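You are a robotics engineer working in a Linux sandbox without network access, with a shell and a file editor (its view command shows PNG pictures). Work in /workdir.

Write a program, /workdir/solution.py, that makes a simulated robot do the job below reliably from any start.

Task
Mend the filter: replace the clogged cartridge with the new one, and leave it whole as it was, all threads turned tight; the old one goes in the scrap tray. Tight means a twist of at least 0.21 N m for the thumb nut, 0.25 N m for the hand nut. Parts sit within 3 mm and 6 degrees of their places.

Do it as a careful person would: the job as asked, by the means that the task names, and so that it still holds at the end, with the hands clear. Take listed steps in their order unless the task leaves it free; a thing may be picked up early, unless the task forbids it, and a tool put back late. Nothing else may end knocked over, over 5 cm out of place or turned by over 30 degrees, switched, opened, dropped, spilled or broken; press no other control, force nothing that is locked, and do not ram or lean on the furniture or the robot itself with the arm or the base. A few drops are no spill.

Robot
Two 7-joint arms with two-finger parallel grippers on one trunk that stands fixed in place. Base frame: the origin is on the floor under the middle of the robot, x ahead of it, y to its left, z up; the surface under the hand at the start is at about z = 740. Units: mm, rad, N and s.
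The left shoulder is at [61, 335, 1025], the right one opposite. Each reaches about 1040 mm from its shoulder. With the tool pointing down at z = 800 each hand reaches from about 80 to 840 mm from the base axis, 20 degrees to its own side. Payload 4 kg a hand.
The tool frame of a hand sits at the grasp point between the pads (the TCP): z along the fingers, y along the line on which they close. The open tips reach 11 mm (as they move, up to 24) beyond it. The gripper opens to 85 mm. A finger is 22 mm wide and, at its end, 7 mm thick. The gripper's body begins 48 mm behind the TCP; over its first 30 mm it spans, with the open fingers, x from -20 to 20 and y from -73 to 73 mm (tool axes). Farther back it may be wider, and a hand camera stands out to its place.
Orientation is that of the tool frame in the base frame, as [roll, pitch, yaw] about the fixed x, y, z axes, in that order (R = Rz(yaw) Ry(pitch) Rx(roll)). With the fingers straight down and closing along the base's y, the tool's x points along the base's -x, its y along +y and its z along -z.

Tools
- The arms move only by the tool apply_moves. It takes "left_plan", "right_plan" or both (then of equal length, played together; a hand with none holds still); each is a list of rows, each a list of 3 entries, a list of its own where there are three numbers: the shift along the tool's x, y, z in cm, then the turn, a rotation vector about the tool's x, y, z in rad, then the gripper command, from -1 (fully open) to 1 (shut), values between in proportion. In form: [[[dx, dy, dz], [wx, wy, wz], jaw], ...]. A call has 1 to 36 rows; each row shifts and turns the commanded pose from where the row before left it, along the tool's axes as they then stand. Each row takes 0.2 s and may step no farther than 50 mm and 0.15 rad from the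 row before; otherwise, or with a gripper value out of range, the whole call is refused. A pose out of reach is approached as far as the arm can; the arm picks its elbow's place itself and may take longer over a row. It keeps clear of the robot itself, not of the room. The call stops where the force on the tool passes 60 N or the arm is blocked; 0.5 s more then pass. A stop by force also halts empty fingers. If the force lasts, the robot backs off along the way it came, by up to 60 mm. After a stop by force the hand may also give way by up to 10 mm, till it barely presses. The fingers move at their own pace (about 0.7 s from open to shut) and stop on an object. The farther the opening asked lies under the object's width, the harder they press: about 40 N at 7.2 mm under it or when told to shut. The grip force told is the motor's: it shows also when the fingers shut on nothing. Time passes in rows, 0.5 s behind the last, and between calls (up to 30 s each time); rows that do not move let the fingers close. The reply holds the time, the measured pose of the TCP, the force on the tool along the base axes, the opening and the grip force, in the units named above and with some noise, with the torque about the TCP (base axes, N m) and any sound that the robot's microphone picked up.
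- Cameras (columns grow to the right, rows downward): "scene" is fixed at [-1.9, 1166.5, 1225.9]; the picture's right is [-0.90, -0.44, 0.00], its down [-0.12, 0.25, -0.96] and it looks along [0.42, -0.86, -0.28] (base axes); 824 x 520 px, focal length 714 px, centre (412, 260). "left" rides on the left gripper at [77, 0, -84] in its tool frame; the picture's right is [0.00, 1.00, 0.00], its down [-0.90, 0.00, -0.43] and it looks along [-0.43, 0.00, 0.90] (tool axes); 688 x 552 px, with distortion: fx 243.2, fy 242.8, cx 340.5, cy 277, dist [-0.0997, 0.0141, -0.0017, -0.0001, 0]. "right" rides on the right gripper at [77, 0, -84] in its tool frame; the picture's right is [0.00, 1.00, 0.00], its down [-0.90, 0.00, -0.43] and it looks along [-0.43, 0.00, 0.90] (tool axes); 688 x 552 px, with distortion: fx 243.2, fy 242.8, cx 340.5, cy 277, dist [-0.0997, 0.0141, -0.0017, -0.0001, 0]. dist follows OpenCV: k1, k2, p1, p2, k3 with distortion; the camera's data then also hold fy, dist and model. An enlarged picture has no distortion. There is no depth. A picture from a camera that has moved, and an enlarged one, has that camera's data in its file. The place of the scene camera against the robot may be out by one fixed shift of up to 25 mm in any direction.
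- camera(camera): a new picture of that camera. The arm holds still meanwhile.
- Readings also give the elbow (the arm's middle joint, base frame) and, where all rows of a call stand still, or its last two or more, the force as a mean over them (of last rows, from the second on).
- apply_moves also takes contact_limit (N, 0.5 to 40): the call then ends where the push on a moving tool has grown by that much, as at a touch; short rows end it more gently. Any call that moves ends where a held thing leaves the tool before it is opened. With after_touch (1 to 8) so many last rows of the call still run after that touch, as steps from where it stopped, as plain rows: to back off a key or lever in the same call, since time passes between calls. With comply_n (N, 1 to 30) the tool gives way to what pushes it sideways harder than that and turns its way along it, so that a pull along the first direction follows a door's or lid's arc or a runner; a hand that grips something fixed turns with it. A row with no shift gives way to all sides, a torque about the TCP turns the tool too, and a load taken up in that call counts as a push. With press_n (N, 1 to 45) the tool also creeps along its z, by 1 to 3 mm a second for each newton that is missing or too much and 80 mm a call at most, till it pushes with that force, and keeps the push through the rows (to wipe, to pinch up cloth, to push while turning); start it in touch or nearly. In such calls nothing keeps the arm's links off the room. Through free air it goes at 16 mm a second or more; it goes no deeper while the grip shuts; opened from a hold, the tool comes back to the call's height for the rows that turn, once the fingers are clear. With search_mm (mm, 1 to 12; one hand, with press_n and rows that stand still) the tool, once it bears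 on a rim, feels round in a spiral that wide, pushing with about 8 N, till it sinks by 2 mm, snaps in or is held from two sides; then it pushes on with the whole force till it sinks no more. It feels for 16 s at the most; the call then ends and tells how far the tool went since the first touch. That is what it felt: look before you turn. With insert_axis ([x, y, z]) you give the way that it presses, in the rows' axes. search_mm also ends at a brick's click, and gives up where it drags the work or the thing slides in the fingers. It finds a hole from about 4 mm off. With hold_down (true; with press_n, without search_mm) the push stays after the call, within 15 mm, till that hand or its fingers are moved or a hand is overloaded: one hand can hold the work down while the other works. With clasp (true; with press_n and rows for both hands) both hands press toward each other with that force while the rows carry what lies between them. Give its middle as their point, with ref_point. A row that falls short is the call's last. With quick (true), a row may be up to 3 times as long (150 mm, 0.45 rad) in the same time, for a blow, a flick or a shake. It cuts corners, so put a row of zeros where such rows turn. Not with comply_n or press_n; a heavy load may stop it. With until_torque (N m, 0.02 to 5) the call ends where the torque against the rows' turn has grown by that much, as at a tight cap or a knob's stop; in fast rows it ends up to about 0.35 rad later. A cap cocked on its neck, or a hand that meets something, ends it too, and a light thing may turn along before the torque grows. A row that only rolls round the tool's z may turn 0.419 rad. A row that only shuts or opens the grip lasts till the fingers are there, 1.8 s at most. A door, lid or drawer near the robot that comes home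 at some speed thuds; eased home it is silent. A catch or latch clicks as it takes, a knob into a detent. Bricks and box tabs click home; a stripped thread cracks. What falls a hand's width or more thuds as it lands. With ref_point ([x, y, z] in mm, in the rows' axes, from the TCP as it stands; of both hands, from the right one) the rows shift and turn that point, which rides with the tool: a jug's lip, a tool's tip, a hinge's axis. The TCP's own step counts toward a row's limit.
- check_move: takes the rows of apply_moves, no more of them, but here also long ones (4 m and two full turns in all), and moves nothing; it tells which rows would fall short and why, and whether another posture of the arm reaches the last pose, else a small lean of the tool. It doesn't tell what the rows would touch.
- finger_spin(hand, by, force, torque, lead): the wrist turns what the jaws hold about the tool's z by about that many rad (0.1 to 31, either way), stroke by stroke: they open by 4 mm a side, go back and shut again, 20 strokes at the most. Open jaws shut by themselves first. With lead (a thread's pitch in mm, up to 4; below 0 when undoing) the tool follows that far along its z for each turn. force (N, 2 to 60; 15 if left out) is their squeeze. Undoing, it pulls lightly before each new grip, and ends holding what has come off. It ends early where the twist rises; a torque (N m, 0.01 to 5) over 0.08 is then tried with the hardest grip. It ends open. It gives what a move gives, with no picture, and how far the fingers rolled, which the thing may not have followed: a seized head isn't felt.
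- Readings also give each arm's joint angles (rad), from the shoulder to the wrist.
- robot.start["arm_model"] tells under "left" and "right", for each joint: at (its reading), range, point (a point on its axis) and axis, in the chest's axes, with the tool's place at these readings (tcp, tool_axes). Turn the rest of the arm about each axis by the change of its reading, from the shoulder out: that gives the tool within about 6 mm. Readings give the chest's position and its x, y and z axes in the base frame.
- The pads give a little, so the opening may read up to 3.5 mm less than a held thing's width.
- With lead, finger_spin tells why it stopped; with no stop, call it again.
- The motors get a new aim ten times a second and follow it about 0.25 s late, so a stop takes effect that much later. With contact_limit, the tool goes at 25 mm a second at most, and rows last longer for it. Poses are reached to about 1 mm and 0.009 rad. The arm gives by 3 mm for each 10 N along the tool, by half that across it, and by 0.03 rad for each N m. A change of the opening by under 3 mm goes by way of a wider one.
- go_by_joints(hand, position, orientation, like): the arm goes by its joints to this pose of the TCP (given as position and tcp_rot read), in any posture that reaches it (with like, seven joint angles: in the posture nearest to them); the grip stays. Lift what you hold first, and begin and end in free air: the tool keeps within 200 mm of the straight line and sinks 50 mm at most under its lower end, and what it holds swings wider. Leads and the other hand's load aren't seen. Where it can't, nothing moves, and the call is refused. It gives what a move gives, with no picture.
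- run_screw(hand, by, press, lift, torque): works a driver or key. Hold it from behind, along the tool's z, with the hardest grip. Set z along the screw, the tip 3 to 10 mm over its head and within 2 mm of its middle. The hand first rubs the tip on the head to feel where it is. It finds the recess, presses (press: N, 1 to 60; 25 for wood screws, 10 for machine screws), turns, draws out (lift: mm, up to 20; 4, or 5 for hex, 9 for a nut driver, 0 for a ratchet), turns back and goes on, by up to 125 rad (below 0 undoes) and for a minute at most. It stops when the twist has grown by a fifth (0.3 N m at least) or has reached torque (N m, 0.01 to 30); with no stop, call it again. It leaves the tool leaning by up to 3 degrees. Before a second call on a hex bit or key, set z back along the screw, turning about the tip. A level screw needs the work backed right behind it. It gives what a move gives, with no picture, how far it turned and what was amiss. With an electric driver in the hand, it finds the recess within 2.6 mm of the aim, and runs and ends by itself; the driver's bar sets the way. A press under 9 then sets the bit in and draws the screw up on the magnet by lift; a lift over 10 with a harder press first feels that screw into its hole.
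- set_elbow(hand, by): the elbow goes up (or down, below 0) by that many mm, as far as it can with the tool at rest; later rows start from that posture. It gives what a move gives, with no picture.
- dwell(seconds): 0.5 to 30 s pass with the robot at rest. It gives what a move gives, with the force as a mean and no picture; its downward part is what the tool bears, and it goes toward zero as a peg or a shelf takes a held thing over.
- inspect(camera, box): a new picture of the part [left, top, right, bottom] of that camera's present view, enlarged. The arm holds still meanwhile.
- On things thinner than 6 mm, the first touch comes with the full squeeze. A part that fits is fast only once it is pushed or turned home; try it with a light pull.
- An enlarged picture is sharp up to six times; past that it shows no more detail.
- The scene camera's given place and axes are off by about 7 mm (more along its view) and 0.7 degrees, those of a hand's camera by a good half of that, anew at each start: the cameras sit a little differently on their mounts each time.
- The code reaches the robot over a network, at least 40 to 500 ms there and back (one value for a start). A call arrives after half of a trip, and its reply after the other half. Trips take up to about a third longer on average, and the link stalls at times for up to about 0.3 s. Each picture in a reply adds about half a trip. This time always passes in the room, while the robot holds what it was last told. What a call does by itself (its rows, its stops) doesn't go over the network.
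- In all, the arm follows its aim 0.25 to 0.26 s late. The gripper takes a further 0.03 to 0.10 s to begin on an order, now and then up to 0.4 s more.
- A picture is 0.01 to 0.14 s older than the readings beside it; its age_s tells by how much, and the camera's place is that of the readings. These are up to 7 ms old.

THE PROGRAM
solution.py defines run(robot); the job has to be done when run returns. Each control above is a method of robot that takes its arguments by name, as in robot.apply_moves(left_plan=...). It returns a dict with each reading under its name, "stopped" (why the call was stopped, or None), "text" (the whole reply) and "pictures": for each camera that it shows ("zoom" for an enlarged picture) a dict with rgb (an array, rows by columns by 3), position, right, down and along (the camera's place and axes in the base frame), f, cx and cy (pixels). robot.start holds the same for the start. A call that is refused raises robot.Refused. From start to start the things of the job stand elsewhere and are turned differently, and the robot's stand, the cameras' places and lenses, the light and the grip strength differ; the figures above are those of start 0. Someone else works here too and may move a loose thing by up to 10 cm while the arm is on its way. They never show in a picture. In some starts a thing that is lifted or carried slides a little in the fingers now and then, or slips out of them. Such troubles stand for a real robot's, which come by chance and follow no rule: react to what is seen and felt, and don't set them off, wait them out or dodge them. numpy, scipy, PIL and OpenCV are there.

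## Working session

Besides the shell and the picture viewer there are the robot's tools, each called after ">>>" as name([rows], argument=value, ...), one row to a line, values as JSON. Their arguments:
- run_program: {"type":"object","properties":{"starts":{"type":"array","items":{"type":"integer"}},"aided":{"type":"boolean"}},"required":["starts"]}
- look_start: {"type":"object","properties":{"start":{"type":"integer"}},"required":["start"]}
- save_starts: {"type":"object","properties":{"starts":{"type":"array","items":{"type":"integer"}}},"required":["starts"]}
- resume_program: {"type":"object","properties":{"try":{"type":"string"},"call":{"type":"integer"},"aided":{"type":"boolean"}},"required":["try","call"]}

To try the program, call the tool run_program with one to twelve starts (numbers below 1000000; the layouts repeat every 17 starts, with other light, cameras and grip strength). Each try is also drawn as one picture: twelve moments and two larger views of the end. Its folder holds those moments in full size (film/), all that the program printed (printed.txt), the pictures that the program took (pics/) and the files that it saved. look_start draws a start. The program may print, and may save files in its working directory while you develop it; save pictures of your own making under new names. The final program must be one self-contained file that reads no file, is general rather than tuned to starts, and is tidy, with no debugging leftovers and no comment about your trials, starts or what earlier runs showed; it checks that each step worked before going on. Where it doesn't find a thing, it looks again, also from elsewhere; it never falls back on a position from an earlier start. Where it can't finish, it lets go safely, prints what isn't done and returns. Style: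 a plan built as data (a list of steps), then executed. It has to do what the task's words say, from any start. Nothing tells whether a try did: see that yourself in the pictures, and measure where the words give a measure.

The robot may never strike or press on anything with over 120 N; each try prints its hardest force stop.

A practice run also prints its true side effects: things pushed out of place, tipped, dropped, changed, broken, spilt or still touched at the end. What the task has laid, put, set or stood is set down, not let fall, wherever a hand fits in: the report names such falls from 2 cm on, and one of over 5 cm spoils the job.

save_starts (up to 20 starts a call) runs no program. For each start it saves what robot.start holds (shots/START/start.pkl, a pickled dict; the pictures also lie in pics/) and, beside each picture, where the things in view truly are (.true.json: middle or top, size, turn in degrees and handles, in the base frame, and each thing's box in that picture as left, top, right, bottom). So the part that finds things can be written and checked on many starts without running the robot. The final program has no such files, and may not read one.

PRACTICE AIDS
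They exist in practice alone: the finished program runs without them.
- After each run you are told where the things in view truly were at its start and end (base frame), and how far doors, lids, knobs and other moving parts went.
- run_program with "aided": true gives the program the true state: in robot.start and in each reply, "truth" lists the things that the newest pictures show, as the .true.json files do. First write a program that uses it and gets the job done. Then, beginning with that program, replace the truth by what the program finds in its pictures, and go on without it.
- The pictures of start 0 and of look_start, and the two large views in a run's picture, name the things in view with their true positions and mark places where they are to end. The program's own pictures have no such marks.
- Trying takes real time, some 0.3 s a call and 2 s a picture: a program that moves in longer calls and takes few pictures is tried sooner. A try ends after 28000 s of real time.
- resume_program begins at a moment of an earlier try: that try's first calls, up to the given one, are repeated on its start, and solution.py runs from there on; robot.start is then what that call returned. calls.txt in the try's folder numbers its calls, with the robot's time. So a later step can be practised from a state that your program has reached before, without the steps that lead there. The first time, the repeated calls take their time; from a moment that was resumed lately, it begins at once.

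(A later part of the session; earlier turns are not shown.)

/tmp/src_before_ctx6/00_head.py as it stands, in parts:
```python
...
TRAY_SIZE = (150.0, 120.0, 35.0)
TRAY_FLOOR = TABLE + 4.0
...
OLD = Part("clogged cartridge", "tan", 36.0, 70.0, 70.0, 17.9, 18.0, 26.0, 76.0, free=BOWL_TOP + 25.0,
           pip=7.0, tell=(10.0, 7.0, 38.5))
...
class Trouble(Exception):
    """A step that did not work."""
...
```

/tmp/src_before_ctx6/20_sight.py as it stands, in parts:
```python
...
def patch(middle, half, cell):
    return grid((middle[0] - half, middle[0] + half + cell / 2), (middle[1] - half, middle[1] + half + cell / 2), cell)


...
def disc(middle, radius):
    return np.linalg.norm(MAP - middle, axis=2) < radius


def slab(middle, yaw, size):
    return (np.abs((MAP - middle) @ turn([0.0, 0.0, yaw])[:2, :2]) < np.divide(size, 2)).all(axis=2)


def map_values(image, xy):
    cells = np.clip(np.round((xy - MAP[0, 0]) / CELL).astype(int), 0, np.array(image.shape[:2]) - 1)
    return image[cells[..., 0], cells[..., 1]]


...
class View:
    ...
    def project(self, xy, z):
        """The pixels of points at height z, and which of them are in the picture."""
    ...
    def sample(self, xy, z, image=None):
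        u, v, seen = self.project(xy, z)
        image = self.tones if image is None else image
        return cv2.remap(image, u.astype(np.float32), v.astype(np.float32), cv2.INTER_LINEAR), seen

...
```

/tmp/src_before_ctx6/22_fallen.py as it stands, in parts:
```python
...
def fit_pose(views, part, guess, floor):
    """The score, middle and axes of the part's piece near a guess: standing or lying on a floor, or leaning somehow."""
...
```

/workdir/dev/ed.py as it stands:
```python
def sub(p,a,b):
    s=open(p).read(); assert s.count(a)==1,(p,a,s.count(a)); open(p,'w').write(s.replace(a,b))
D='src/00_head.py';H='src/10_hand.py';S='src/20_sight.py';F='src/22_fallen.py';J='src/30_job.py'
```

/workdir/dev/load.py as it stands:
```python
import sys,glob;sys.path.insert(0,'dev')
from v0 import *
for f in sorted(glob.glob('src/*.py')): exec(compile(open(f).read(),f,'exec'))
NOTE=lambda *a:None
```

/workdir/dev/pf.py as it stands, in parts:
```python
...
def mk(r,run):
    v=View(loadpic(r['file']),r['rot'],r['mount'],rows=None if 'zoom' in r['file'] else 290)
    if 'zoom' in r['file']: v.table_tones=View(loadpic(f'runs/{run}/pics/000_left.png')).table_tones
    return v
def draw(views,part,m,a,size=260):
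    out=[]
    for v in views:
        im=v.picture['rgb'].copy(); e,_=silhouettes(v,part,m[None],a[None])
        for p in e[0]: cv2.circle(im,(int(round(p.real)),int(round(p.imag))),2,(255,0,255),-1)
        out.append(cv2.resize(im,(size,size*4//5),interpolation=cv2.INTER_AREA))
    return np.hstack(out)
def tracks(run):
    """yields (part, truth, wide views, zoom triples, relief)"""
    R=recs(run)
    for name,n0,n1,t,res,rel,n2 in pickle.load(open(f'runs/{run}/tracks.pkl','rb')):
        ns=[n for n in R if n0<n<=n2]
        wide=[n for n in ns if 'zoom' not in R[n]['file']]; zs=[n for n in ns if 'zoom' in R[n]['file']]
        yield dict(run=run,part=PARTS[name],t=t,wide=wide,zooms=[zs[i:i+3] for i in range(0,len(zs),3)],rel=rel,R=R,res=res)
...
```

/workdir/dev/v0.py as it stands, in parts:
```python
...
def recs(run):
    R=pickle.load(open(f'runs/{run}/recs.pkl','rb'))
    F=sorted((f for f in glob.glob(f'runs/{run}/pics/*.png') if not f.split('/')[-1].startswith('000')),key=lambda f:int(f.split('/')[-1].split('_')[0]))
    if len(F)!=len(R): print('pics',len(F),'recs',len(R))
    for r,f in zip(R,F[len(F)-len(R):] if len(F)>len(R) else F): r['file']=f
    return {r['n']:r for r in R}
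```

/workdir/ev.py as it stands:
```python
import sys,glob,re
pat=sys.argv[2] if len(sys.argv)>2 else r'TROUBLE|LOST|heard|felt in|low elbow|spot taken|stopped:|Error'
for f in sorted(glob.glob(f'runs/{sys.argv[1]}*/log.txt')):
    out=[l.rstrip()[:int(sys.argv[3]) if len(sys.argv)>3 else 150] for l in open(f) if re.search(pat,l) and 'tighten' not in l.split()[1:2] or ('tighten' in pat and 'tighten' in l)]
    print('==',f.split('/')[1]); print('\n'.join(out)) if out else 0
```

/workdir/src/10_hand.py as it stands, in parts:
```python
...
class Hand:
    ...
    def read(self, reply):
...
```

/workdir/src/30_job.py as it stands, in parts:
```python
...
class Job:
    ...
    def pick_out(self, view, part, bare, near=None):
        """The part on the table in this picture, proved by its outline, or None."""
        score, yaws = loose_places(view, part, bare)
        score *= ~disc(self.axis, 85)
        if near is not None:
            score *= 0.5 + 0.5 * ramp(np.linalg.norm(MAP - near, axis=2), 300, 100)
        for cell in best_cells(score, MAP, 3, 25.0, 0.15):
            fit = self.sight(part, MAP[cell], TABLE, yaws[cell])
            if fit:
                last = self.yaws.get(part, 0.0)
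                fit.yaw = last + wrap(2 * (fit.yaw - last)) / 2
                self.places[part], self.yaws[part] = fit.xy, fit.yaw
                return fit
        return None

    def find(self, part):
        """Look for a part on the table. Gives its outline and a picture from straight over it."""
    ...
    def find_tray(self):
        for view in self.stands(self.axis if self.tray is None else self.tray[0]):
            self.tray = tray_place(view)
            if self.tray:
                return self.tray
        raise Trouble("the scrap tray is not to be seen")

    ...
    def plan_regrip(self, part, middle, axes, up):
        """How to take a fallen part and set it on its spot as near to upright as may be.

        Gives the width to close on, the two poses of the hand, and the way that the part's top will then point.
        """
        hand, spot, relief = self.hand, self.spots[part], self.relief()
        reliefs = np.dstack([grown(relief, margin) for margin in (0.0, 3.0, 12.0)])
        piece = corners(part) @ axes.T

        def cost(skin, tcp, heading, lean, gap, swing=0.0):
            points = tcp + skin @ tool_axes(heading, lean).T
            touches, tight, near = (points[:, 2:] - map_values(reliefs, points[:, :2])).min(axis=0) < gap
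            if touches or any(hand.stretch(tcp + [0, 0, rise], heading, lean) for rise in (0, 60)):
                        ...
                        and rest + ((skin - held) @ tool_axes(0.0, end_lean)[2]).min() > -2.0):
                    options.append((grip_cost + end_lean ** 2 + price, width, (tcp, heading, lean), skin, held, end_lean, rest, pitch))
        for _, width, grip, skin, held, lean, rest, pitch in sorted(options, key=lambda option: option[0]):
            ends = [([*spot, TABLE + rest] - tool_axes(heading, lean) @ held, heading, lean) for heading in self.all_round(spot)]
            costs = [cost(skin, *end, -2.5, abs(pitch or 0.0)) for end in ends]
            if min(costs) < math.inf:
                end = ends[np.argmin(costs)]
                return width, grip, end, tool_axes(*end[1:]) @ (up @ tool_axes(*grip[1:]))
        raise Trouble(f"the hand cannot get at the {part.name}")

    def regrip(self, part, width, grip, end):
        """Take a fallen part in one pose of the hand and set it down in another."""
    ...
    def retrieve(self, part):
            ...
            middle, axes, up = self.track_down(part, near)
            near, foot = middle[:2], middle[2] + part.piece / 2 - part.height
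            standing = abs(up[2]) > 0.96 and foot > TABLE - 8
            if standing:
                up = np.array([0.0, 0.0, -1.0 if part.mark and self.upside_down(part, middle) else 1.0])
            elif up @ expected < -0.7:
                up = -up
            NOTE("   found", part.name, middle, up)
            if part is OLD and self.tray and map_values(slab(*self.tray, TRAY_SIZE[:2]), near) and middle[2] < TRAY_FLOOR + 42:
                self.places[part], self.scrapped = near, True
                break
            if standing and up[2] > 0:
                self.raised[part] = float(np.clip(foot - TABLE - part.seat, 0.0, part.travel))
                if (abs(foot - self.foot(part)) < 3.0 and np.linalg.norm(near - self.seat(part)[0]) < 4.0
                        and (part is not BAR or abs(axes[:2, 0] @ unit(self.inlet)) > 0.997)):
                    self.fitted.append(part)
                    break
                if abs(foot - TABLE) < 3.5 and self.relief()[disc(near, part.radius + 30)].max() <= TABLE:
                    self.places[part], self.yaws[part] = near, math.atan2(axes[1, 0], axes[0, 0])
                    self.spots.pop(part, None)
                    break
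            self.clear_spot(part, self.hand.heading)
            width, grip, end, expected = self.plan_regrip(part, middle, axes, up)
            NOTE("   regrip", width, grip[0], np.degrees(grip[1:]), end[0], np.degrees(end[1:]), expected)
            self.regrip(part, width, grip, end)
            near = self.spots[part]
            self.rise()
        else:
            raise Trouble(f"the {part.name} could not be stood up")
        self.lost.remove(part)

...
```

```bash
cd /workdir && python3 - <<'E'
exec(open('dev/ed.py').read())
sub(J,'''            if part is OLD and self.tray and map_values(slab(*self.tray, TRAY_SIZE[:2]), near) and middle[2] < TRAY_FLOOR + 42:
                self.places[part], self.scrapped = near, True
                break
''','')
sub(J,'''            width, grip, end, expected = self.plan_regrip(part, middle, axes, up)
''','''            plan = self.plan_regrip(part, middle, axes, up)
            in_tray = self.tray and map_values(slab(*self.tray, TRAY_SIZE[:2]), near) and middle[2] < TRAY_FLOOR + 42
            if part is OLD and in_tray and (self.balked or not plan):
                self.places[part], self.scrapped = near, True
                break
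            if not plan:
                raise Trouble(f"the hand cannot get at the {part.name}")
            width, grip, end, expected = plan
''')
sub(J,'''        raise Trouble(f"the hand cannot get at the {part.name}")

    def regrip''','''        return None

    def regrip''')
sub(J,'''        Gives the width to close on, the two poses of the hand, and the way that the part's top will then point.
''','''        Gives the width to close on, the two poses of the hand and the way that the part's top will then point, or None.
''')
E
python3 ev.py 020 'MISSED|TRACKED|FAILED' 170
```

```text
== 020_start44
[364/162] TRACKED sealing washer [438.48 312.96 745.  ] up [0. 0. 1.] err [ 0.48 -1.04  0.  ] tilt 0 from axis 224
[746/348] TRACKED clamp bar [439.3   89.73 841.  ] up [0. 0. 1.] err [ 0.3  -0.27  0.  ] tilt 0 from axis 1
[937/456] TRACKED clogged cartridge [455.2  122.32 801.  ] up [-0. -0. -1.] err [ 0.2  -0.68 -3.  ] tilt 0 from axis 37
[1270/660] TRACKED thumb nut [462.41 118.99 855.  ] up [0. 0. 1.] err [ 0.41 -1.01  1.  ] tilt 0 from axis 37
[1357/713] TRACKED thumb nut [561.74 256.67 749.  ] up [0. 0. 1.] err [-0.26 -1.33  1.  ] tilt 0 from axis 208
[1699/870] TRACKED sealing washer [437.22 277.25 745.  ] up [0. 0. 1.] err [ 0.22 -0.75  0.  ] tilt 0 from axis 189
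== 020_start45
[694/360] TRACKED clogged cartridge [383.95 124.75 801.  ] up [-0. -0. -1.] err [-0.05  0.75 -3.  ] tilt 0 from axis 36
[813/453] TRACKED new cartridge [428.31 317.02 775.  ] up [-0. -0. -1.] err [ 0.31  1.02 -3.  ] tilt 0 from axis 228
[930/547] TRACKED clamp bar [440.54 244.4  745.  ] up [0. 0. 1.] err [0.54 0.4  0.  ] tilt 0 from axis 159
[997/593] TRACKED clamp bar [528.93 602.69 745.  ] up [0. 0. 1.] err [-0.07  0.69  0.  ] tilt 0 from axis 528
[1364/793] TRACKED sealing washer [446.38 203.24 749.78] up [0.54 0.19 0.82] err [ 0.38  0.24 -0.22] tilt 25 from axis 123
[1428/836] TRACKED sealing washer [384.58 288.72 745.  ] up [0. 0. 1.] err [0.58 0.72 0.  ] tilt 0 from axis 199
[1546/928] TRACKED hand nut [485.53 153.31 750.  ] up [0. 0. 1.] err [-0.47  0.31  0.  ] tilt 0 from axis 109
[1618/978] TRACKED hand nut [547.49 202.15 750.  ] up [0. 0. 1.] err [0.49 0.15 0.  ] tilt 0 from axis 187
== 020_start46
[837/461] MISSED clogged cartridge (array([360.,  43., 784.]), 90)
[872/495] FAILED scrap clogged cartridge (array([360.,  43., 784.]), 90)
[943/556] TRACKED new cartridge [399.62 243.32 758.  ] up [ 0.31 -0.95  0.  ] err [-1.38  4.32  0.  ] tilt 90 from axis 180
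[1056/621] TRACKED new cartridge [504.59 625.2  775.  ] up [0. 0. 1.] err [-0.41  1.2  -3.  ] tilt 0 from axis 577
[1178/700] TRACKED new cartridge [371.98 265.65 775.  ] up [-0. -0. -1.] err [-0.02  0.65 -3.  ] tilt 0 from axis 205
[1285/773] TRACKED new cartridge [369.62 266.81 775.  ] up [-0. -0. -1.] err [ 0.62  0.81 -3.  ] tilt 0 from axis 206
[1399/848] TRACKED new cartridge [369.98 269.33 775.  ] up [-0. -0. -1.] err [-0.02  1.33 -3.  ] tilt 0 from axis 208
[1509/922] TRACKED new cartridge [370.41 265.11 775.  ] up [-0. -0. -1.] err [ 0.41  1.11 -3.  ] tilt 0 from axis 204
[1542/950] FAILED put_on new cartridge (array([364.,  89., 835.]), 2)
[1973/1177] TRACKED sealing washer [401.93 161.42 761.04] up [-0.28 -0.96  0.03] err [-0.07  1.42 -0.96] tilt 90 from axis 103
[2044/1223] TRACKED sealing washer [478.17 270.66 754.  ] up [0.08 1.   0.  ] err [1.17 1.66 0.  ] tilt 90 from axis 230
[2110/1264] TRACKED sealing washer [571.41  88.16 745.  ] up [0. 0. 1.] err [0.41 1.16 0.  ] tilt 180 from axis 191
== 020_start47
[365/175] TRACKED sealing washer [530.85 107.11 751.  ] up [0. 0. 1.] err [ 0.85 -0.89 -2.  ] tilt 180 from axis 85
[464/231] TRACKED sealing washer [530.69 107.18 752.11] up [-0.11  0.15  0.98] err [ 0.69 -0.82 -0.89] tilt 180 from axis 85
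[554/282] TRACKED sealing washer [578.25 545.49 745.  ] up [0. 0. 1.] err [ 48.25 437.49  -8.  ] tilt 180 from axis 85
[669/370] TRACKED filter cover [499.31  30.06 884.  ] up [0. 0. 1.] err [1.31 0.06 0.5 ] tilt 0 from axis 10
[925/518] MISSED filter cover (array([498. ,  30. , 883.5]), 0)
[967/552] FAILED take_off filter cover (array([498. ,  30. , 883.5]), 0)
[1199/647] TRACKED thumb nut [455.15 316.52 749.  ] up [0. 0. 1.] err [ -42.85  286.52 -105.  ] tilt 0 from axis 1
[1271/697] TRACKED thumb nut [444.13 388.46 749.  ] up [0. 0. 1.] err [ -53.87  358.46 -105.  ] tilt 0 from axis 1
[1776/975] TRACKED sealing washer [578.38 545.91 745.  ] up [0. 0. 1.] err [ 0.38 -0.09  0.  ] tilt 180 from axis 523
[1877/1043] TRACKED sealing washer [462.59 225.05 745.  ] up [0. 0. 1.] err [ -36.41  195.05 -195.  ] tilt 180 from axis 1
[1976/1115] TRACKED sealing washer [462.88 225.02 745.  ] up [0. 0. 1.] err [ -36.12  196.02 -194.  ] tilt 179 from axis 0
[2080/1188] TRACKED sealing washer [463.53 223.85 745.  ] up [0. 0. 1.] err [ -34.47  193.85 -194.  ] tilt 180 from axis 1
[2183/1257] TRACKED sealing washer [463.55 224.18 745.  ] up [0. 0. 1.] err [ -34.45  194.18 -193.  ] tilt 180 from axis 1
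[2225/1286] FAILED put_on sealing washer (array([499.,  30., 938.]), 180)
== 020_start48
[524/247] TRACKED thumb nut [375.8 381.6 749. ] up [0. 0. 1.] err [ 1.8 -0.4  1. ] tilt 0 from axis 321
[588/292] TRACKED thumb nut [412.95 612.13 749.  ] up [0. 0. 1.] err [0.95 0.13 1.  ] tilt 0 from axis 554
[682/370] TRACKED clamp bar [327.16  64.65 841.  ] up [0. 0. 1.] err [ 1.16 -0.35  0.  ] tilt 0 from axis 1
[904/551] TRACKED clamp bar [325.15 174.23 750.17] up [-0.01  0.18  0.98] err [ 1.15  0.23 -0.83] tilt 8 from axis 109
[953/587] TRACKED clamp bar [325.3  174.31 750.09] up [-0.05  0.13  0.99] err [ 1.3   0.31 -0.91] tilt 8 from axis 109
[1009/626] TRACKED clamp bar [325.14 174.26 750.55] up [-0.07  0.09  0.99] err [ 1.14  0.26 -0.45] tilt 8 from axis 109
[1062/663] TRACKED clamp bar [325.34 174.22 749.91] up [-0.06  0.11  0.99] err [ 1.34  0.22 -1.09] tilt 8 from axis 109
[1118/701] TRACKED clamp bar [324.89 174.13 749.96] up [-0.02  0.21  0.98] err [ 0.89  0.13 -1.04] tilt 8 from axis 109
[1142/714] FAILED put_on clamp bar (array([324., 174., 751.]), 8)
[1208/766] TRACKED thumb nut [408.87 587.44 749.  ] up [0. 0. 1.] err [1.87 0.44 1.  ] tilt 0 from axis 529
== 020_start49
[424/243] TRACKED filter cover [410.35  27.13 880.95] up [-0.06  0.07  1.  ] err [-0.65 -0.87 -2.55] tilt 0 from axis 1
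[603/354] TRACKED filter cover [411.18 372.78 858.  ] up [0. 0. 1.] err [-1.82  0.78  0.5 ] tilt 0 from axis 344
[985/553] TRACKED clogged cartridge [392.92  59.67 801.  ] up [-0. -0. -1.] err [-1.08 -0.33 -3.  ] tilt 0 from axis 36
[1152/684] TRACKED clamp bar [543.73 299.57 745.  ] up [0. 0. 1.] err [-1.27 -0.43  0.  ] tilt 180 from axis 304
[1209/724] TRACKED clamp bar [500.18 569.2  745.  ] up [0. 0. 1.] err [-0.82 -0.8   0.  ] tilt 180 from axis 550
[1324/805] TRACKED clamp bar [500.75 569.95 745.  ] up [0. 0. 1.] err [-0.25 -1.05  0.  ] tilt 180 from axis 551
[1437/889] TRACKED clamp bar [501.16 570.4  745.  ] up [0. 0. 1.] err [-0.84 -0.6   0.  ] tilt 180 from axis 551
[1586/1003] TRACKED thumb nut [564.15 152.17 749.  ] up [0. 0. 1.] err [-0.85 -0.83  1.  ] tilt 180 from axis 200
[1652/1044] TRACKED thumb nut [492.36 221.31 755.  ] up [-0.15  0.99 -0.  ] err [-0.64  0.31 -1.  ] tilt 90 from axis 210
[1723/1093] TRACKED thumb nut [514.14 515.43 755.  ] up [-0.44  0.9   0.  ] err [-0.86  0.43 -1.  ] tilt 90 from axis 498
[1794/1140] TRACKED thumb nut [493.98 218.76 749.  ] up [0. 0. 1.] err [-1.02 -0.24  1.  ] tilt 0 from axis 209
[2180/1334] TRACKED filter cover [364.26 182.32 854.57] up [-0.13  0.12  0.99] err [ 0.26 -0.68 -2.93] tilt 0 from axis 162
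[2288/1405] TRACKED filter cover [477.59 351.39 858.  ] up [0. 0. 1.] err [-1.41  0.39  0.5 ] tilt 0 from axis 330
== 020_start50
[538/305] MISSED filter cover (array([-2325.,  2528.,    62.]), 90)
[565/330] FAILED take_off filter cover (array([-2325.,  2528.,    62.]), 90)
[910/511] TRACKED clogged cartridge [431.37 181.74 801.  ] up [0. 0. 1.] err [-0.63  0.74 -3.  ] tilt 0 from axis 36
[1251/754] MISSED new cartridge (array([-31., 288.,  18.]), 90)
[1277/779] FAILED put_on new cartridge (array([-31., 288.,  18.]), 90)
[1438/900] TRACKED clamp bar [423.24 147.14 837.25] up [0.01 0.21 0.98] err [-0.76  1.14 -0.75] tilt 10 from axis 1
[1518/940] TRACKED clamp bar [397.25 384.79 745.  ] up [0. 0. 1.] err [-0.75 -0.21  0.  ] tilt 0 from axis 240
[1882/1115] TRACKED sealing washer [423.44 145.94 863.48] up [-0.07 -0.06  1.  ] err [-0.56  0.94 -0.52] tilt 0 from axis 2
[1946/1164] TRACKED sealing washer [422.64 344.67 745.  ] up [0. 0. 1.] err [-0.36 -0.33  0.  ] tilt 0 from axis 198
[2034/1232] TRACKED sealing washer [423.36 343.72 745.  ] up [0. 0. 1.] err [-0.64 -0.28  0.  ] tilt 0 from axis 198
[2127/1299] TRACKED sealing washer [421.14 344.21 745.  ] up [0. 0. 1.] err [-0.86  0.21  0.  ] tilt 0 from axis 198
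[2208/1365] TRACKED sealing washer [422.09 344.68 745.  ] up [0. 0. 1.] err [-0.91 -0.32  0.  ] tilt 0 from axis 199
[2255/1402] FAILED put_on sealing washer (array([424., 147., 938.]), 0)
== 020_start51
[347/161] TRACKED sealing washer [485.38 312.19 745.  ] up [0. 0. 1.] err [ 1.38 -0.81  0.  ] tilt 180 from axis 149
[658/298] TRACKED thumb nut [412.55 444.33 749.  ] up [0. 0. 1.] err [ 1.55 -0.67  1.  ] tilt 0 from axis 281
[734/346] TRACKED thumb nut [402.42 504.67 749.  ] up [0. 0. 1.] err [ 0.42 -0.33  1.  ] tilt 0 from axis 342
[844/413] TRACKED clamp bar [426.5  461.28 745.  ] up [0. 0. 1.] err [ 1.5  -0.72  0.  ] tilt 0 from axis 297
[917/459] TRACKED clamp bar [396.54 628.28 745.  ] up [0. 0. 1.] err [0.54 0.28 0.  ] tilt 0 from axis 465
[1127/596] TRACKED clamp bar [398.57 628.81 745.  ] up [0. 0. 1.] err [ 1.57 -0.19  0.  ] tilt 0 from axis 466
[1736/885] MISSED sealing washer (array([463., 209., 879.]), 0)
[1775/913] FAILED put_on sealing washer (array([463., 209., 879.]), 0)
== 020_start52
[308/128] TRACKED hand nut [491.58 496.41 747.19] up [-0.03  0.06  1.  ] err [ 1.58  0.41 -2.81] tilt 0 from axis 311
[539/274] TRACKED filter cover [412.46 195.71 884.  ] up [0. 0. 1.] err [ 0.46 -0.29  0.5 ] tilt 0 from axis 1
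[1020/507] TRACKED clogged cartridge [364.6   62.54 758.  ] up [-0.23 -0.97 -0.  ] err [2.6  3.54 0.  ] tilt 90 from axis 145
[1113/556] TRACKED clogged cartridge [521.06 644.95 775.  ] up [-0. -0. -1.] err [ 0.06 -0.05 -3.  ] tilt 0 from axis 463
[1271/657] TRACKED new cartridge [378.9  341.44 758.  ] up [-0.96  0.29 -0.  ] err [ 3.9  -1.56  0.  ] tilt 90 from axis 153
[1342/695] TRACKED new cartridge [518.68 351.18 758.  ] up [-0.03 -1.   -0.  ] err [0.68 3.18 0.  ] tilt 90 from axis 186
[1448/747] TRACKED new cartridge [519.8  644.79 775.  ] up [0. 0. 1.] err [ 0.8  -0.21 -3.  ] tilt 0 from axis 463
[1620/859] TRACKED clamp bar [441.73 295.86 748.96] up [0.08 0.06 1.  ] err [ 1.73 -0.14 -2.04] tilt 173 from axis 105
[1704/905] TRACKED clamp bar [358.47 775.38 745.19] up [ 0.1  -0.05  0.99] err [0.47 0.38 0.19] tilt 180 from axis 583
== 020_start53
[718/383] TRACKED new cartridge [449.21  27.98 775.  ] up [0. 0. 1.] err [ 0.21  0.98 -3.  ] tilt 0 from axis 163
[843/475] TRACKED clamp bar [508.8  593.52 745.  ] up [0. 0. 1.] err [-0.2  -0.48  0.  ] tilt 0 from axis 547
== 020_start54
[398/221] TRACKED filter cover [392.91 186.58 884.  ] up [0. 0. 1.] err [-0.09 -0.42  0.5 ] tilt 0 from axis 1
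[959/518] MISSED clogged cartridge (array([350., 204., 789.]), 81)
[1001/552] FAILED scrap clogged cartridge (array([350., 204., 789.]), 81)
[1132/646] TRACKED clamp bar [462.97 249.6  751.  ] up [0. 0. 1.] err [-0.03 -1.4  -2.  ] tilt 0 from axis 96
[1204/694] TRACKED clamp bar [455.9  603.76 745.  ] up [0. 0. 1.] err [ 0.9  -1.24  0.  ] tilt 0 from axis 423
[1577/886] TRACKED filter cover [372.63 402.25 858.28] up [ 0.76 -0.05 -0.65] err [-0.37 -0.75  0.78] tilt 0 from axis 217
[1623/917] TRACKED filter cover [372.84 402.15 858.  ] up [0. 0. 1.] err [-0.16 -0.85  0.5 ] tilt 0 from axis 217
[1673/949] FAILED put_on filter cover (array([ 393. ,  186. , 1049.5]), 0)
[1765/1012] TRACKED filter cover [409.47 371.08 858.  ] up [0. 0. 1.] err [ 0.47 -0.92  0.5 ] tilt 0 from axis 186
[1833/1059] TRACKED filter cover [366.56 550.91 858.  ] up [0. 0. 1.] err [ 0.56 -1.09  0.5 ] tilt 0 from axis 366
[1920/1123] TRACKED sealing washer [485.29 361.43 745.  ] up [0. 0. 1.] err [ 0.29 -1.57  0.  ] tilt 0 from axis 199
[1966/1157] FAILED put_on sealing washer (array([392., 187., 938.]), 0)
[2048/1220] TRACKED hand nut [494.91 149.4  750.  ] up [0. 0. 1.] err [-0.09 -0.6   0.  ] tilt 0 from axis 109
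[2121/1268] TRACKED hand nut [565.73 111.11 750.  ] up [0. 0. 1.] err [ 0.73 -0.89  0.  ] tilt 0 from axis 188
== 020_start55
[357/214] TRACKED new cartridge [231.56 364.77 775.  ] up [0. 0. 1.] err [-0.44 -0.23 -3.  ] tilt 0 from axis 229
[707/433] TRACKED new cartridge [232.35 364.05 775.  ] up [-0. -0. -1.] err [ 0.35 -0.95 -3.  ] tilt 0 from axis 229
[1059/652] TRACKED new cartridge [232.35 364.63 775.  ] up [-0. -0. -1.] err [ 0.35 -0.37 -3.  ] tilt 0 from axis 229
[1300/814] TRACKED new cartridge [232.32 365.08 775.  ] up [-0. -0. -1.] err [ 0.32  0.08 -3.  ] tilt 0 from axis 229
[1551/976] TRACKED new cartridge [232.26 365.61 775.  ] up [0. 0. 1.] err [ 0.26  0.61 -3.  ] tilt 0 from axis 229
[1654/1057] FAILED survey None None
```

```bash
cd /workdir && cat > /tmp/b.py <<'E'
exec(open('dev/pf.py').read())
out=[]
for run in ('020_start46','020_start54','020_start51','020_start47'):
    for T in tracks(run):
        if T['res'] is None and T['t'][0][2]>700:
            part=T['part'];t=T['t'][0];R=T['R']
            vs=[mk(R[n],run) for n in T['zooms'][-1]]
            floor=np.median(T['rel'][disc(t[:2],part.width/2)])
            t0=time.time();sc,m,a=fit_pose(vs,part,t+[4,-4,-8],floor)
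            print(run,part.name,T['t'],'floor',floor,'fit',round(sc,2),m,a[:,2],time.time()-t0)
            wide=[mk(R[n],run) for n in T['wide'][:3]]
            ims=[]
            for v in wide:
                u,w,_=v.project(t[None,:2],t[2]);u,w=int(u[0]),int(w[0])
                im=np.pad(v.picture['rgb'],((60,60),(75,75),(0,0)))[w:w+120,u:u+150]
                ims.append(cv2.resize(im,(260,208),interpolation=cv2.INTER_CUBIC))
            out.append(np.hstack([draw(vs,part,m,a)]+ims))
Image.fromarray(np.vstack(out)).save('/tmp/m.png')
E
python3 /tmp/b.py; grep -v "poses\|tell " runs/020_start46/log.txt | grep -B14 MISSED | cut -c1-150;  grep -v "poses\|tell " runs/020_start51/log.txt | grep -B14 MISSED | cut -c1-150
```

```text
020_start46 clogged cartridge (array([360.,  43., 784.]), 90) floor 766.0 fit 0.4 [360.96  47.01 784.  ] [0.03 1.   0.  ] 7.292349338531494
020_start54 clogged cartridge (array([350., 204., 789.]), 81) floor 766.0 fit 0.37 [355.14 203.   784.  ] [0.99 0.15 0.  ] 6.891831159591675
020_start51 sealing washer (array([463., 209., 879.]), 0) floor 875.0 fit 0.86 [463.99 208.22 880.  ] [0. 0. 1.] 7.509011268615723
020_start47 filter cover (array([498. ,  30. , 883.5]), 0) floor 846.0 fit 0.16 [493.06  38.46 908.  ] [0.92 0.39 0.  ] 7.608295917510986
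[602/312] caps 310.0 -0.4600137 0.03180145 [1.5 1.5]
[602/313]    see carbon cartridge [402.2  29.7] moved [-5.1 -4.3] err [0.2 0.7] swell -0.20 share 0.89
[623/332]    fitted clogged cartridge [363.34  90.38 801.  ] 766.0 0.18 [360.03  95.39 801.  ] [-0. -0. -1.]
[639/341]    fitted clogged cartridge [588. 483. 800.] 740.0 0.26 [597.79 483.52 758.  ] [0.67 0.74 0.  ]
[652/350]    fitted clogged cartridge [555. 570. 750.] 740.0 0.2 [581.8  553.36 775.  ] [0. 0. 1.]
[666/359]    fitted clogged cartridge [606. 537. 765.] 740.0 0.29 [619.58 542.3  758.  ] [ 0.04 -1.    0.  ]
[680/368]    fitted clogged cartridge [393. 309. 825.] 740.0 0.22 [376.92 305.6  775.  ] [-0. -0. -1.]
[710/387]    fitted clogged cartridge [ 360. -219.  750.] 744.0 0.17 [ 361.9  -199.33  762.  ] [-0.95  0.31 -0.  ]
[723/396]    fitted clogged cartridge [ 321. -258.  765.] 744.0 0.13 [ 321.26 -261.95  762.  ] [-0.31 -0.95  0.  ]
[757/415]    fitted clogged cartridge [558. 573. 780.] 740.0 0.21 [589.3  554.85 758.  ] [0.44 0.9  0.  ]
[775/424]    fitted clogged cartridge [ 357. -219.  765.] 744.0 0.17 [ 338.74 -211.37  762.  ] [0.34 0.94 0.  ]
[788/433]    fitted clogged cartridge [ 336. -270.  750.] 744.0 0.16 [ 321.96 -262.53  762.  ] [-0.31 -0.95 -0.  ]
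[825/452]    fitted clogged cartridge [732. 651. 750.] 740.0 0.21 [717.48 620.84 758.  ] [-0.86 -0.5  -0.  ]
[837/461]    fitted clogged cartridge [594. 522. 780.] 740.0 0.29 [619.11 542.93 758.  ] [ 0.04 -1.   -0.  ]
[837/461] MISSED clogged cartridge (array([360.,  43., 784.]), 90)
[1519/782] TROUBLE the sealing washer has slid in the fingers
[1519/782] STEP put_on sealing washer
[1519/782] carry sealing washer [(192.5, 27), (62.5, 5), (20.5, 18)]
[1519/782] DROP sealing washer row 0 of 3 foot 193 from axis 37
[1523/784] TROUBLE the sealing washer slipped out of the fingers
[1523/784] STEP put_on sealing washer
[1533/790]    T sealing washer [463.0, 209.0, 879.0] yaw -32.0 tilt 0
[1533/791]    see filter cover [455.7 166.8] moved [ 0.6 -0.2] err [ 0.7 -0.2] swell 0.02 share 1.00
[1563/810]    fitted sealing washer [228. -51. 765.] 740.0 0.41 [225.63 -34.41 754.  ] [1.   0.03 0.  ]
[1581/819]    fitted sealing washer [225.   6. 765.] 740.0 0.4 [225.76   8.23 754.  ] [-1.    0.02  0.  ]
[1602/828]    fitted sealing washer [ 480. -204.  750.] 740.0 0.53 [ 462.85 -163.15  754.  ] [0.98 0.18 0.  ]
[1620/837]    fitted sealing washer [231.  69. 765.] 740.0 0.43 [225.88  44.83 754.  ] [-1.    0.01  0.  ]
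[1665/856]    fitted sealing washer [486. 780. 765.] 740.0 0.4 [513.92 794.74 754.  ] [ 0.04 -1.    0.  ]
[1709/875]    fitted sealing washer [ 228. -114.  765.] 740.0 0.41 [ 225.52 -106.6   754.  ] [1.   0.03 0.  ]
[1736/885] MISSED sealing washer (array([463., 209., 879.]), 0)
```

View /tmp/m.png

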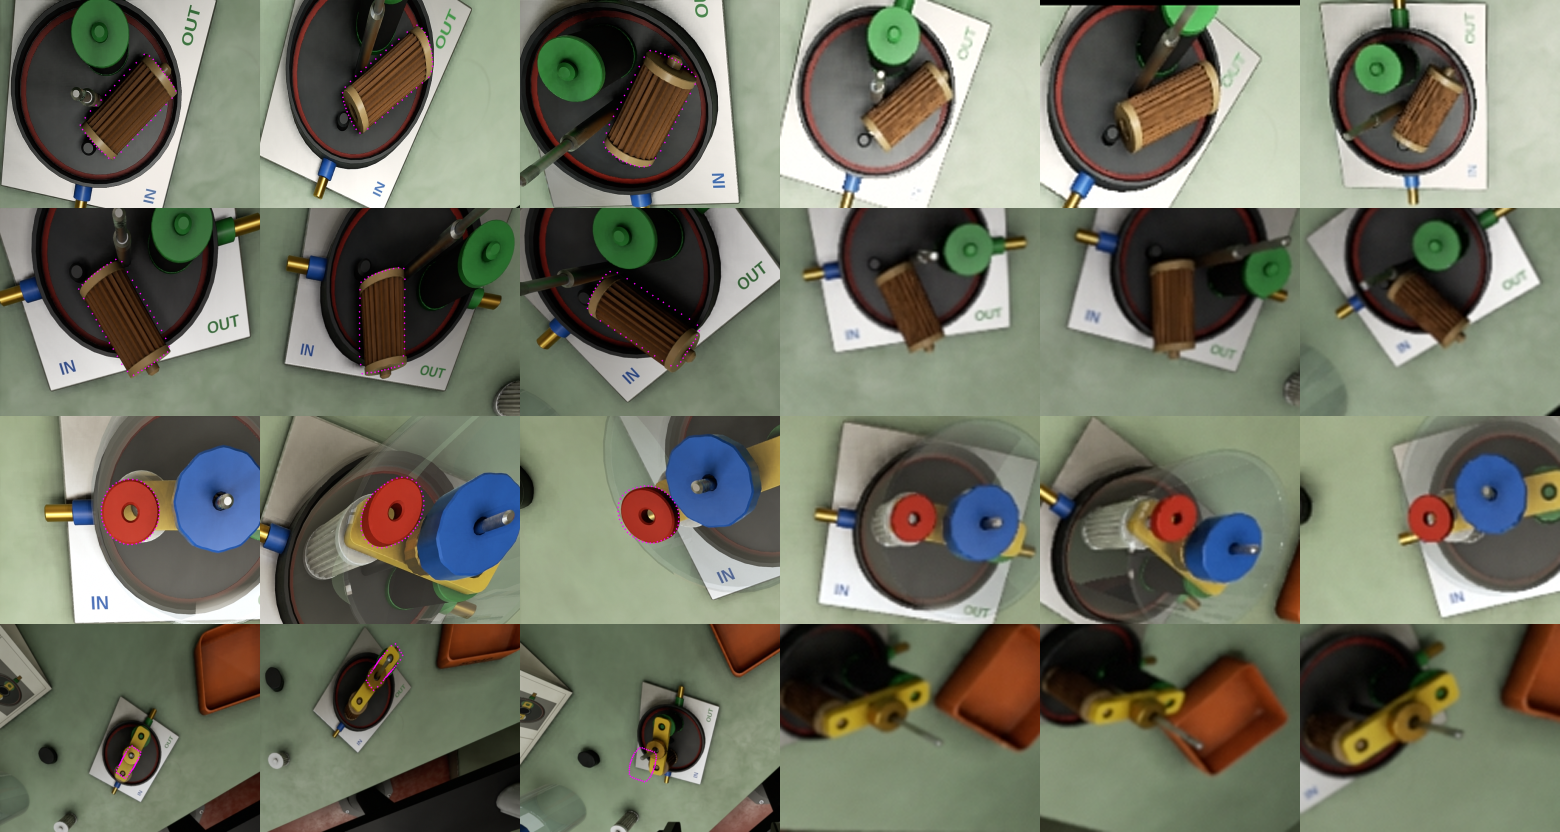

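```bash
cd /workdir && cat > /tmp/c.py <<'E'
exec(open('dev/pf.py').read())
import re
for run in sorted(glob.glob('runs/020*')+glob.glob('runs/019*')+glob.glob('runs/017*')):
    run=run[5:];R=recs(run);body=[];cap=[];tray=[]
    for n,r in R.items():
        if 'zoom' in r['file'] or not r['truth'] or n<40: continue
        T={t['name']:t for t in r['truth'] if 'centre' in t}
        t=T.get('clogged cartridge')
        if t and t['tilt']>70 and t['centre'][2]>700 and len(body)<6:
            v=mk(r,run);c=np.array(t['centre'],float)
            to,seen=v.sample(patch(c[:2],9,1.5),c[2]+10)
            if seen.all(): body.append(to.reshape(-1,3)-v.table_tones)
        if t and t['tilt']<5 and len(cap)<4 and np.linalg.norm(np.array(t['centre'][:2])-r['pos'][:2])<150 and ('filter cover' not in T or np.linalg.norm(np.subtract(T['filter cover']['centre'],t['centre']))>80) and ('clamp bar' not in T or np.linalg.norm(np.subtract(T['clamp bar']['centre'],t['centre']))>80):
            v=mk(r,run);c=np.array(t['centre'],float)
            to,seen=v.sample(patch(c[:2],9,1.5),c[2]+32)
            if seen.all(): cap.append(to.reshape(-1,3)-v.table_tones)
        t=T.get('scrap tray')
        if t and len(tray)<3:
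            v=mk(r,run);c=np.array(t['centre'],float)
            to,seen=v.sample(patch(c[:2],30,3),744)
            if seen.all(): tray.append(to.reshape(-1,3)-v.table_tones)
    f=lambda L:np.percentile(np.vstack(L),[15,50,85],axis=0).T.round(2).tolist() if L else None
    g=lambda L:np.median(np.vstack(L),axis=0) if L else None
    print(run,'cap',g(cap),'tray',g(tray),'body',np.array(f(body)).ravel() if body else '')
E
python3 /tmp/c.py; grep -v "poses\|tell " runs/020_start47/log.txt | awk '/STEP take_off filter cover/{f=1} f' | head -70| cut -c1-170
```

```text
017_start18 cap [-0.06  0.21 -0.11] tray [-0.4   0.63 -0.47] body 
017_start2 cap [-0.19  0.27 -0.15] tray [-0.41  0.73 -0.3 ] body 
017_start20 cap [-0.09  0.26 -0.12] tray [-0.17  0.66 -0.31] body 
017_start23 cap [ 0.06  0.15 -0.06] tray [-0.28  0.52 -0.41] body 
017_start27 cap [-0.15  0.26 -0.16] tray [-0.29  0.64 -0.23] body 
017_start30 cap [-0.1   0.15 -0.14] tray [-0.41  0.53 -0.51] body 
017_start33 cap [ 0.01  0.23 -0.11] tray [-0.32  0.66 -0.42] body 
017_start4 cap [-0.03  0.18 -0.13] tray [-0.36  0.53 -0.45] body 
017_start40 cap [ 0.03  0.28 -0.12] tray [-0.46  0.83 -0.5 ] body 
017_start41 cap [-0.04  0.23 -0.13] tray [-0.33  0.65 -0.42] body 
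017_start42 cap [-0.17  0.27 -0.19] tray [-0.47  0.7  -0.33] body 
017_start43 cap [ 0.05  0.17 -0.06] tray [-0.    0.4  -0.09] body 
019_start0 cap None tray [-0.44  0.74 -0.46] body 
019_start1 cap None tray [-0.49  0.74 -0.48] body 
019_start11 cap None tray None body 
019_start3 cap None tray [-0.18  0.67 -0.27] body 
019_start5 cap None tray [-0.39  0.61 -0.4 ] body 
019_start9 cap None tray [-0.3   0.72 -0.37] body 
020_start44 cap [-0.13  0.25 -0.17] tray [-0.42  0.72 -0.39] body 
020_start45 cap [-0.09  0.17 -0.16] tray [-0.27  0.54 -0.27] body 
020_start46 cap [ 0.06  0.17 -0.13] tray [ 0.1   0.37 -0.09] body [-0.84 -0.7  -0.59  0.39  0.4   0.44 -0.41 -0.35 -0.31]
020_start47 cap None tray [-0.49  0.77 -0.43] body 
020_start48 cap [ 0.01  0.28 -0.11] tray [-0.21  0.77 -0.33] body 
020_start49 cap [-0.03  0.14 -0.09] tray [-0.42  0.58 -0.32] body 
020_start50 cap [-0.15  0.26 -0.17] tray [-0.34  0.73 -0.47] body 
020_start51 cap [-0.16  0.28 -0.16] tray [-0.49  0.77 -0.46] body 
020_start52 cap [-0.05  0.19 -0.09] tray [-0.4   0.62 -0.34] body [-0.87 -0.78 -0.66  0.46  0.47  0.49 -0.4  -0.37 -0.34]
020_start53 cap [-0.19  0.27 -0.18] tray [-0.45  0.75 -0.37] body 
020_start54 cap [-0.08  0.28 -0.1 ] tray [-0.16  0.74 -0.3 ] body [-0.94 -0.84 -0.74  0.52  0.53  0.55 -0.39 -0.36 -0.33]
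020_start55 cap None tray [-0.2   0.61 -0.28] body 
[571/290] STEP take_off filter cover
[582/299]    see filter cover [498.4  29.1] moved [ 0.  -0.2] err [ 0.4 -0.9] swell -0.01 share 1.00
[586/302]    see filter cover [498.3  29.4] moved [-0.1  0.2] err [ 0.3 -0.6] swell 0.04 share 0.99
[599/312] DROP filter cover row 4 of 8 foot 135 from axis 0
[603/314] TROUBLE the filter cover slipped out of the fingers
[603/314] STEP take_off filter cover
[611/321]    see thumb nut NONE
[611/322]    see thumb nut NONE
[617/327]    see thumb nut NONE
[617/328]    see thumb nut NONE
[623/332]    see thumb nut NONE
[623/333]    see thumb nut NONE
[628/337]    see thumb nut NONE
[628/338]    see thumb nut NONE
[632/342]    see thumb nut NONE
[632/343]    see thumb nut NONE
[637/347]    see thumb nut NONE
[637/348]    see thumb nut NONE
[643/352]    see thumb nut [497.4  19.7] moved [-1.  -9.6] err [ -0.6 -10.3] swell 0.04 share 0.57
[669/370]    fitted filter cover [497.37  19.71 884.  ] 846.0 0.77 [499.31  30.06 884.  ] [0. 0. 1.]
[669/370] TRACKED filter cover [499.31  30.06 884.  ] up [0. 0. 1.] err [1.31 0.06 0.5 ] tilt 0 from axis 10
[669/370]    found filter cover [499.31  30.06 884.  ] [0. 0. 1.]
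[680/373]    regrip 44.0 [499.31  30.06 900.  ] [145.26   0.  ] [615. 372. 874.] [183.77   0.  ] [0. 0. 1.]
[694/381]    at part [-0.31 -0.16  0.  ] None
[696/382]    shut 43.7
[697/383] carry filter cover [(192.5, 20), (104.5, 18), (62.5, 5), (20.5, 7)]
[712/393] lower filter cover 741.3 [ 1.   0.3 -1.7] stopped in row 6 (left hand): the force on the tool changed by as much as w
[712/393]    set down [ 0.3 -1.   0.8]
[742/416]    fitted filter cover [ 453. -330.  750.] 740.0 0.29 [ 452.3  -281.83  802.  ] [-0.76 -0.65 -0.  ]
[755/425]    fitted filter cover [ 519. -351.  750.] 740.0 0.27 [ 504.63 -314.38  802.  ] [-0.1  -0.99  0.  ]
[770/434]    fitted filter cover [840.  -6. 750.] 740.0 0.2 [822.48  41.09 802.  ] [-0.17 -0.99  0.  ]
[784/443]    fitted filter cover [798.  42. 765.] 740.0 0.24 [789.01  77.69 802.  ] [-0.33 -0.94 -0.  ]
[824/462]    fitted filter cover [843. 546. 750.] 740.0 0.22 [849.12 533.76 802.  ] [0.07 1.   0.  ]
[840/471]    fitted filter cover [462. 108. 765.] 740.0 0.39 [462.73  95.17 802.  ] [-0.93 -0.38 -0.  ]
[857/480]    fitted filter cover [483. 270. 750.] 740.0 0.26 [469.07 271.96 802.  ] [0.4  0.92 0.  ]
[872/489]    fitted filter cover [ 453. -312.  825.] 740.0 0.3 [ 446.8 -274.3  802. ] [-0.84 -0.55 -0.  ]
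[907/508]    fitted filter cover [579. 546. 765.] 740.0 0.24 [575.49 534.88 802.  ] [-0.97  0.24 -0.  ]
[925/518] MISSED filter cover (array([498. ,  30. , 883.5]), 0)
[941/527] TROUBLE the filter cover is not to be seen
[941/527] STEP take_off filter cover
[951/534]    see thumb nut [498.7  29.5] moved [1.3 9.7] err [ 0.7 -0.5] swell 0.06 share 0.99
[951/534] TROUBLE gone
[951/534] STEP take_off filter cover
[957/540]    see thumb nut [498.6  29.3] moved [-0.1 -0.1] err [ 0.6 -0.7] swell 0.05 share 1.00
[957/540] TROUBLE gone
[957/540] STEP take_off filter cover
[962/546]    see thumb nut [498.8  29.3] moved [ 0.2 -0.1] err [ 0.8 -0.7] swell 0.04 share 1.00
[962/546] TROUBLE gone
[962/546] STEP take_off filter cover
[967/552]    see thumb nut [498.5  29.5] moved [-0.3  0.3] err [ 0.5 -0.5] swell 0.05 share 1.00
[967/552] TROUBLE gone
[967/552] FAILED take_off filter cover (array([498. ,  30. , 883.5]), 0)
[972/556] STEP unscrew thumb nut
[985/565]    see thumb nut [498.6  29.3] moved [ 0.1 -0.3] err [ 0.6 -0.7] swell 0.04 share 1.00
[992/568]    see thumb nut [498.7  29.2] moved [ 0.2 -0. ] err [ 0.7 -0.8] swell 0.08 share 0.78
[1007/574] stroke 1.2 [0.05 0.17 0.21] [-2.5  2.7  2.9] -0.02 -2.01 None
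[1027/579] stroke 2.4 [-0.05  0.37  0.01] [0.8 0.6 3.4] 0.03 -2.02 None
[1045/583] stroke 3.6 [-0.15  0.47 -1.18] [ 0.4  2.5 -0.2] -0.03 -2.03 None
[1064/588] stroke 4.8 [-0.35  0.87  0.03] [-0.4  2.3  2.5] 0.01 -2.02 None
[1083/593] stroke 6.0 [-0.35  0.17 -0.27] [-0.2  3.7  2. ] -0.02 -2.03 None
[1104/599] stroke 7.2 [-0.45  0.67 -1.26] [0.5 3.  0.4] -0.01 -2.04 None
[1126/606] stroke 8.4 [-0.05  0.17  0.04] [-2.1  4.   1.3] 0.0 -2.05 None
[1144/610] stroke 9.5 [-0.05 -0.03 -0.25] [-0.3  0.9  2.1] 0.02 -2.05 None
[1146/611] pull 881.5 2.8 [ 0.23 -0.14 -0.93] 30.9
[1148/612] pull 881.5 5.6 [-0.05 -0.02 -0.55] 30.9
[1152/615] carry thumb nut [(193.0, 15), (104.0, 24), (62.0, 1), (20.0, 10)]
[1157/619] DROP thumb nut row 0 of 1 foot 62 from axis 298
[1160/621] TROUBLE the thumb nut slipped out of the fingers
[1160/621] STEP unscrew thumb nut
[1174/628]    see clamp bar [498.8  29.2] moved [0.1 0. ] err [ 0.8 -0.8] swell 0.12 share 1.00
```

```bash
cd /workdir && ls -t dev | head -30; ls /tmp/*.py; grep -l fallen_places dev/*.py /tmp/*.py
```

```text
ed.py
t_fit.py
t_carry.py
x_hazard.py
drops.py
load.py
pf.py
x1.py
harness.py
exp_head.py
v0.py
s5.py
s2.py
s4.py
s3.py
s1.py
head.py
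t1.py
lib0.py
/tmp/a.py
/tmp/b.py
/tmp/c.py
/tmp/t1.py
/tmp/t2.py
/tmp/t3.py
/tmp/x.py
dev/t_fit.py
/tmp/t1.py
/tmp/t2.py
```

```bash
cd /workdir && cat dev/t_fit.py; cat /tmp/t2.py
```

```text
exec(open('dev/pf.py').read())
from multiprocessing import Pool
def one(s):
    out=[];run=f'019_start{s}';done=set()
    for T in tracks(run):
        R=T['R']; first=sorted(R)[:4]
        key=tuple(T['t'][0])
        if key in done or key[2]<700: continue
        done.add(key)
        bare=functools.reduce(np.logical_or,[mk(R[n],run).bare for n in first]+[View(loadpic(f'runs/{run}/pics/000_{c}.png')).bare for c in ('left','right')])
        t0={t['name']:t for t in json.load(open(f'shots/{s}/pics/000_scene.true.json'))['things']+json.load(open(f'shots/{s}/pics/000_left.true.json'))['things']}
        bare|=disc(t0['new cartridge']['centre'][:2],45)
        rel=T['rel'][0].copy(); rel[rel>=LEAFLET_TOP]=TABLE
        vs=[mk(R[n],run) for n in T['wide'][:3]]
        g=fallen_places(vs,T['part'],rel,newly_covered(vs,rel,bare))
        out.append(f"{run} {T['part'].name} {T['t']} {[(x-T['t'][0]).round() for x in g[:2]]}")
        for z in T['zooms']:
            if len(z)<3: continue
            zs=[mk(R[n],run) for n in z]; aim=aim_of(zs); d=np.linalg.norm(aim[:2]-T['t'][0][:2])
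            if d<35:
                guess=min(g,key=lambda x:np.linalg.norm(x[:2]-T['t'][0][:2]))
                if np.linalg.norm(guess[:2]-T['t'][0][:2])>40: guess=aim
                L=[];globals()['NOTE']=lambda *a:L.append(a)
                t=time.time();sc,m,a=fit_pose(zs,T['part'],guess,TABLE)
                out.append(f"     score {sc:.2f} err {m-T['t'][0]} tilt {np.degrees(np.arccos(abs(a[2,2]))):.0f} {L[0][1]:.2f} {np.array(L[0][2])} {time.time()-t:.1f}s"); break
    return out
for o in Pool(6).map(one,(0,1,3,5,9,11)): print('\n'.join(o))
exec(open('dev/pf.py').read())
from multiprocessing import Pool
def one(s):
    out=[];run=f'019_start{s}';done=set()
    for T in tracks(run):
        R=T['R']; first=sorted(R)[:4]
        key=tuple(T['t'][0])
        if key in done or key[2]<700: continue
        done.add(key)
        bare=functools.reduce(np.logical_or,[mk(R[n],run).bare for n in first]+[View(loadpic(f'runs/{run}/pics/000_{c}.png')).bare for c in ('left','right')])
        t0={t['name']:t for t in json.load(open(f'shots/{s}/pics/000_scene.true.json'))['things']+json.load(open(f'shots/{s}/pics/000_left.true.json'))['things']}
        bare|=disc(t0['new cartridge']['centre'][:2],45)
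        rel=T['rel'][0].copy(); rel[rel>=LEAFLET_TOP]=TABLE
        vs=[mk(R[n],run) for n in T['wide'][:3]]
        g=fallen_places(vs,T['part'],rel,newly_covered(vs,rel,bare))
        out.append(f"{run} {T['part'].name} {T['t']} {[(x-T['t'][0]).round() for x in g[:2]]}")
        for z in T['zooms']:
            if len(z)<3: continue
            zs=[mk(R[n],run) for n in z]; aim=aim_of(zs); d=np.linalg.norm(aim[:2]-T['t'][0][:2])
            if d<35:
                guess=min(g,key=lambda x:np.linalg.norm(x[:2]-T['t'][0][:2]))
                if np.linalg.norm(guess[:2]-T['t'][0][:2])>40: guess=aim
                L=[];globals()['NOTE']=lambda *a:L.append(a)
                t=time.time();sc,m,a=fit_pose(zs,T['part'],guess,TABLE)
                out.append(f"     score {sc:.2f} err {m-T['t'][0]} tilt {np.degrees(np.arccos(abs(a[2,2]))):.0f} {L[0][1]:.2f} {np.array(L[0][2])} {time.time()-t:.1f}s"); break
    return out
for o in Pool(6).map(one,(0,1,3,5,9,11)): print('\n'.join(o))
```

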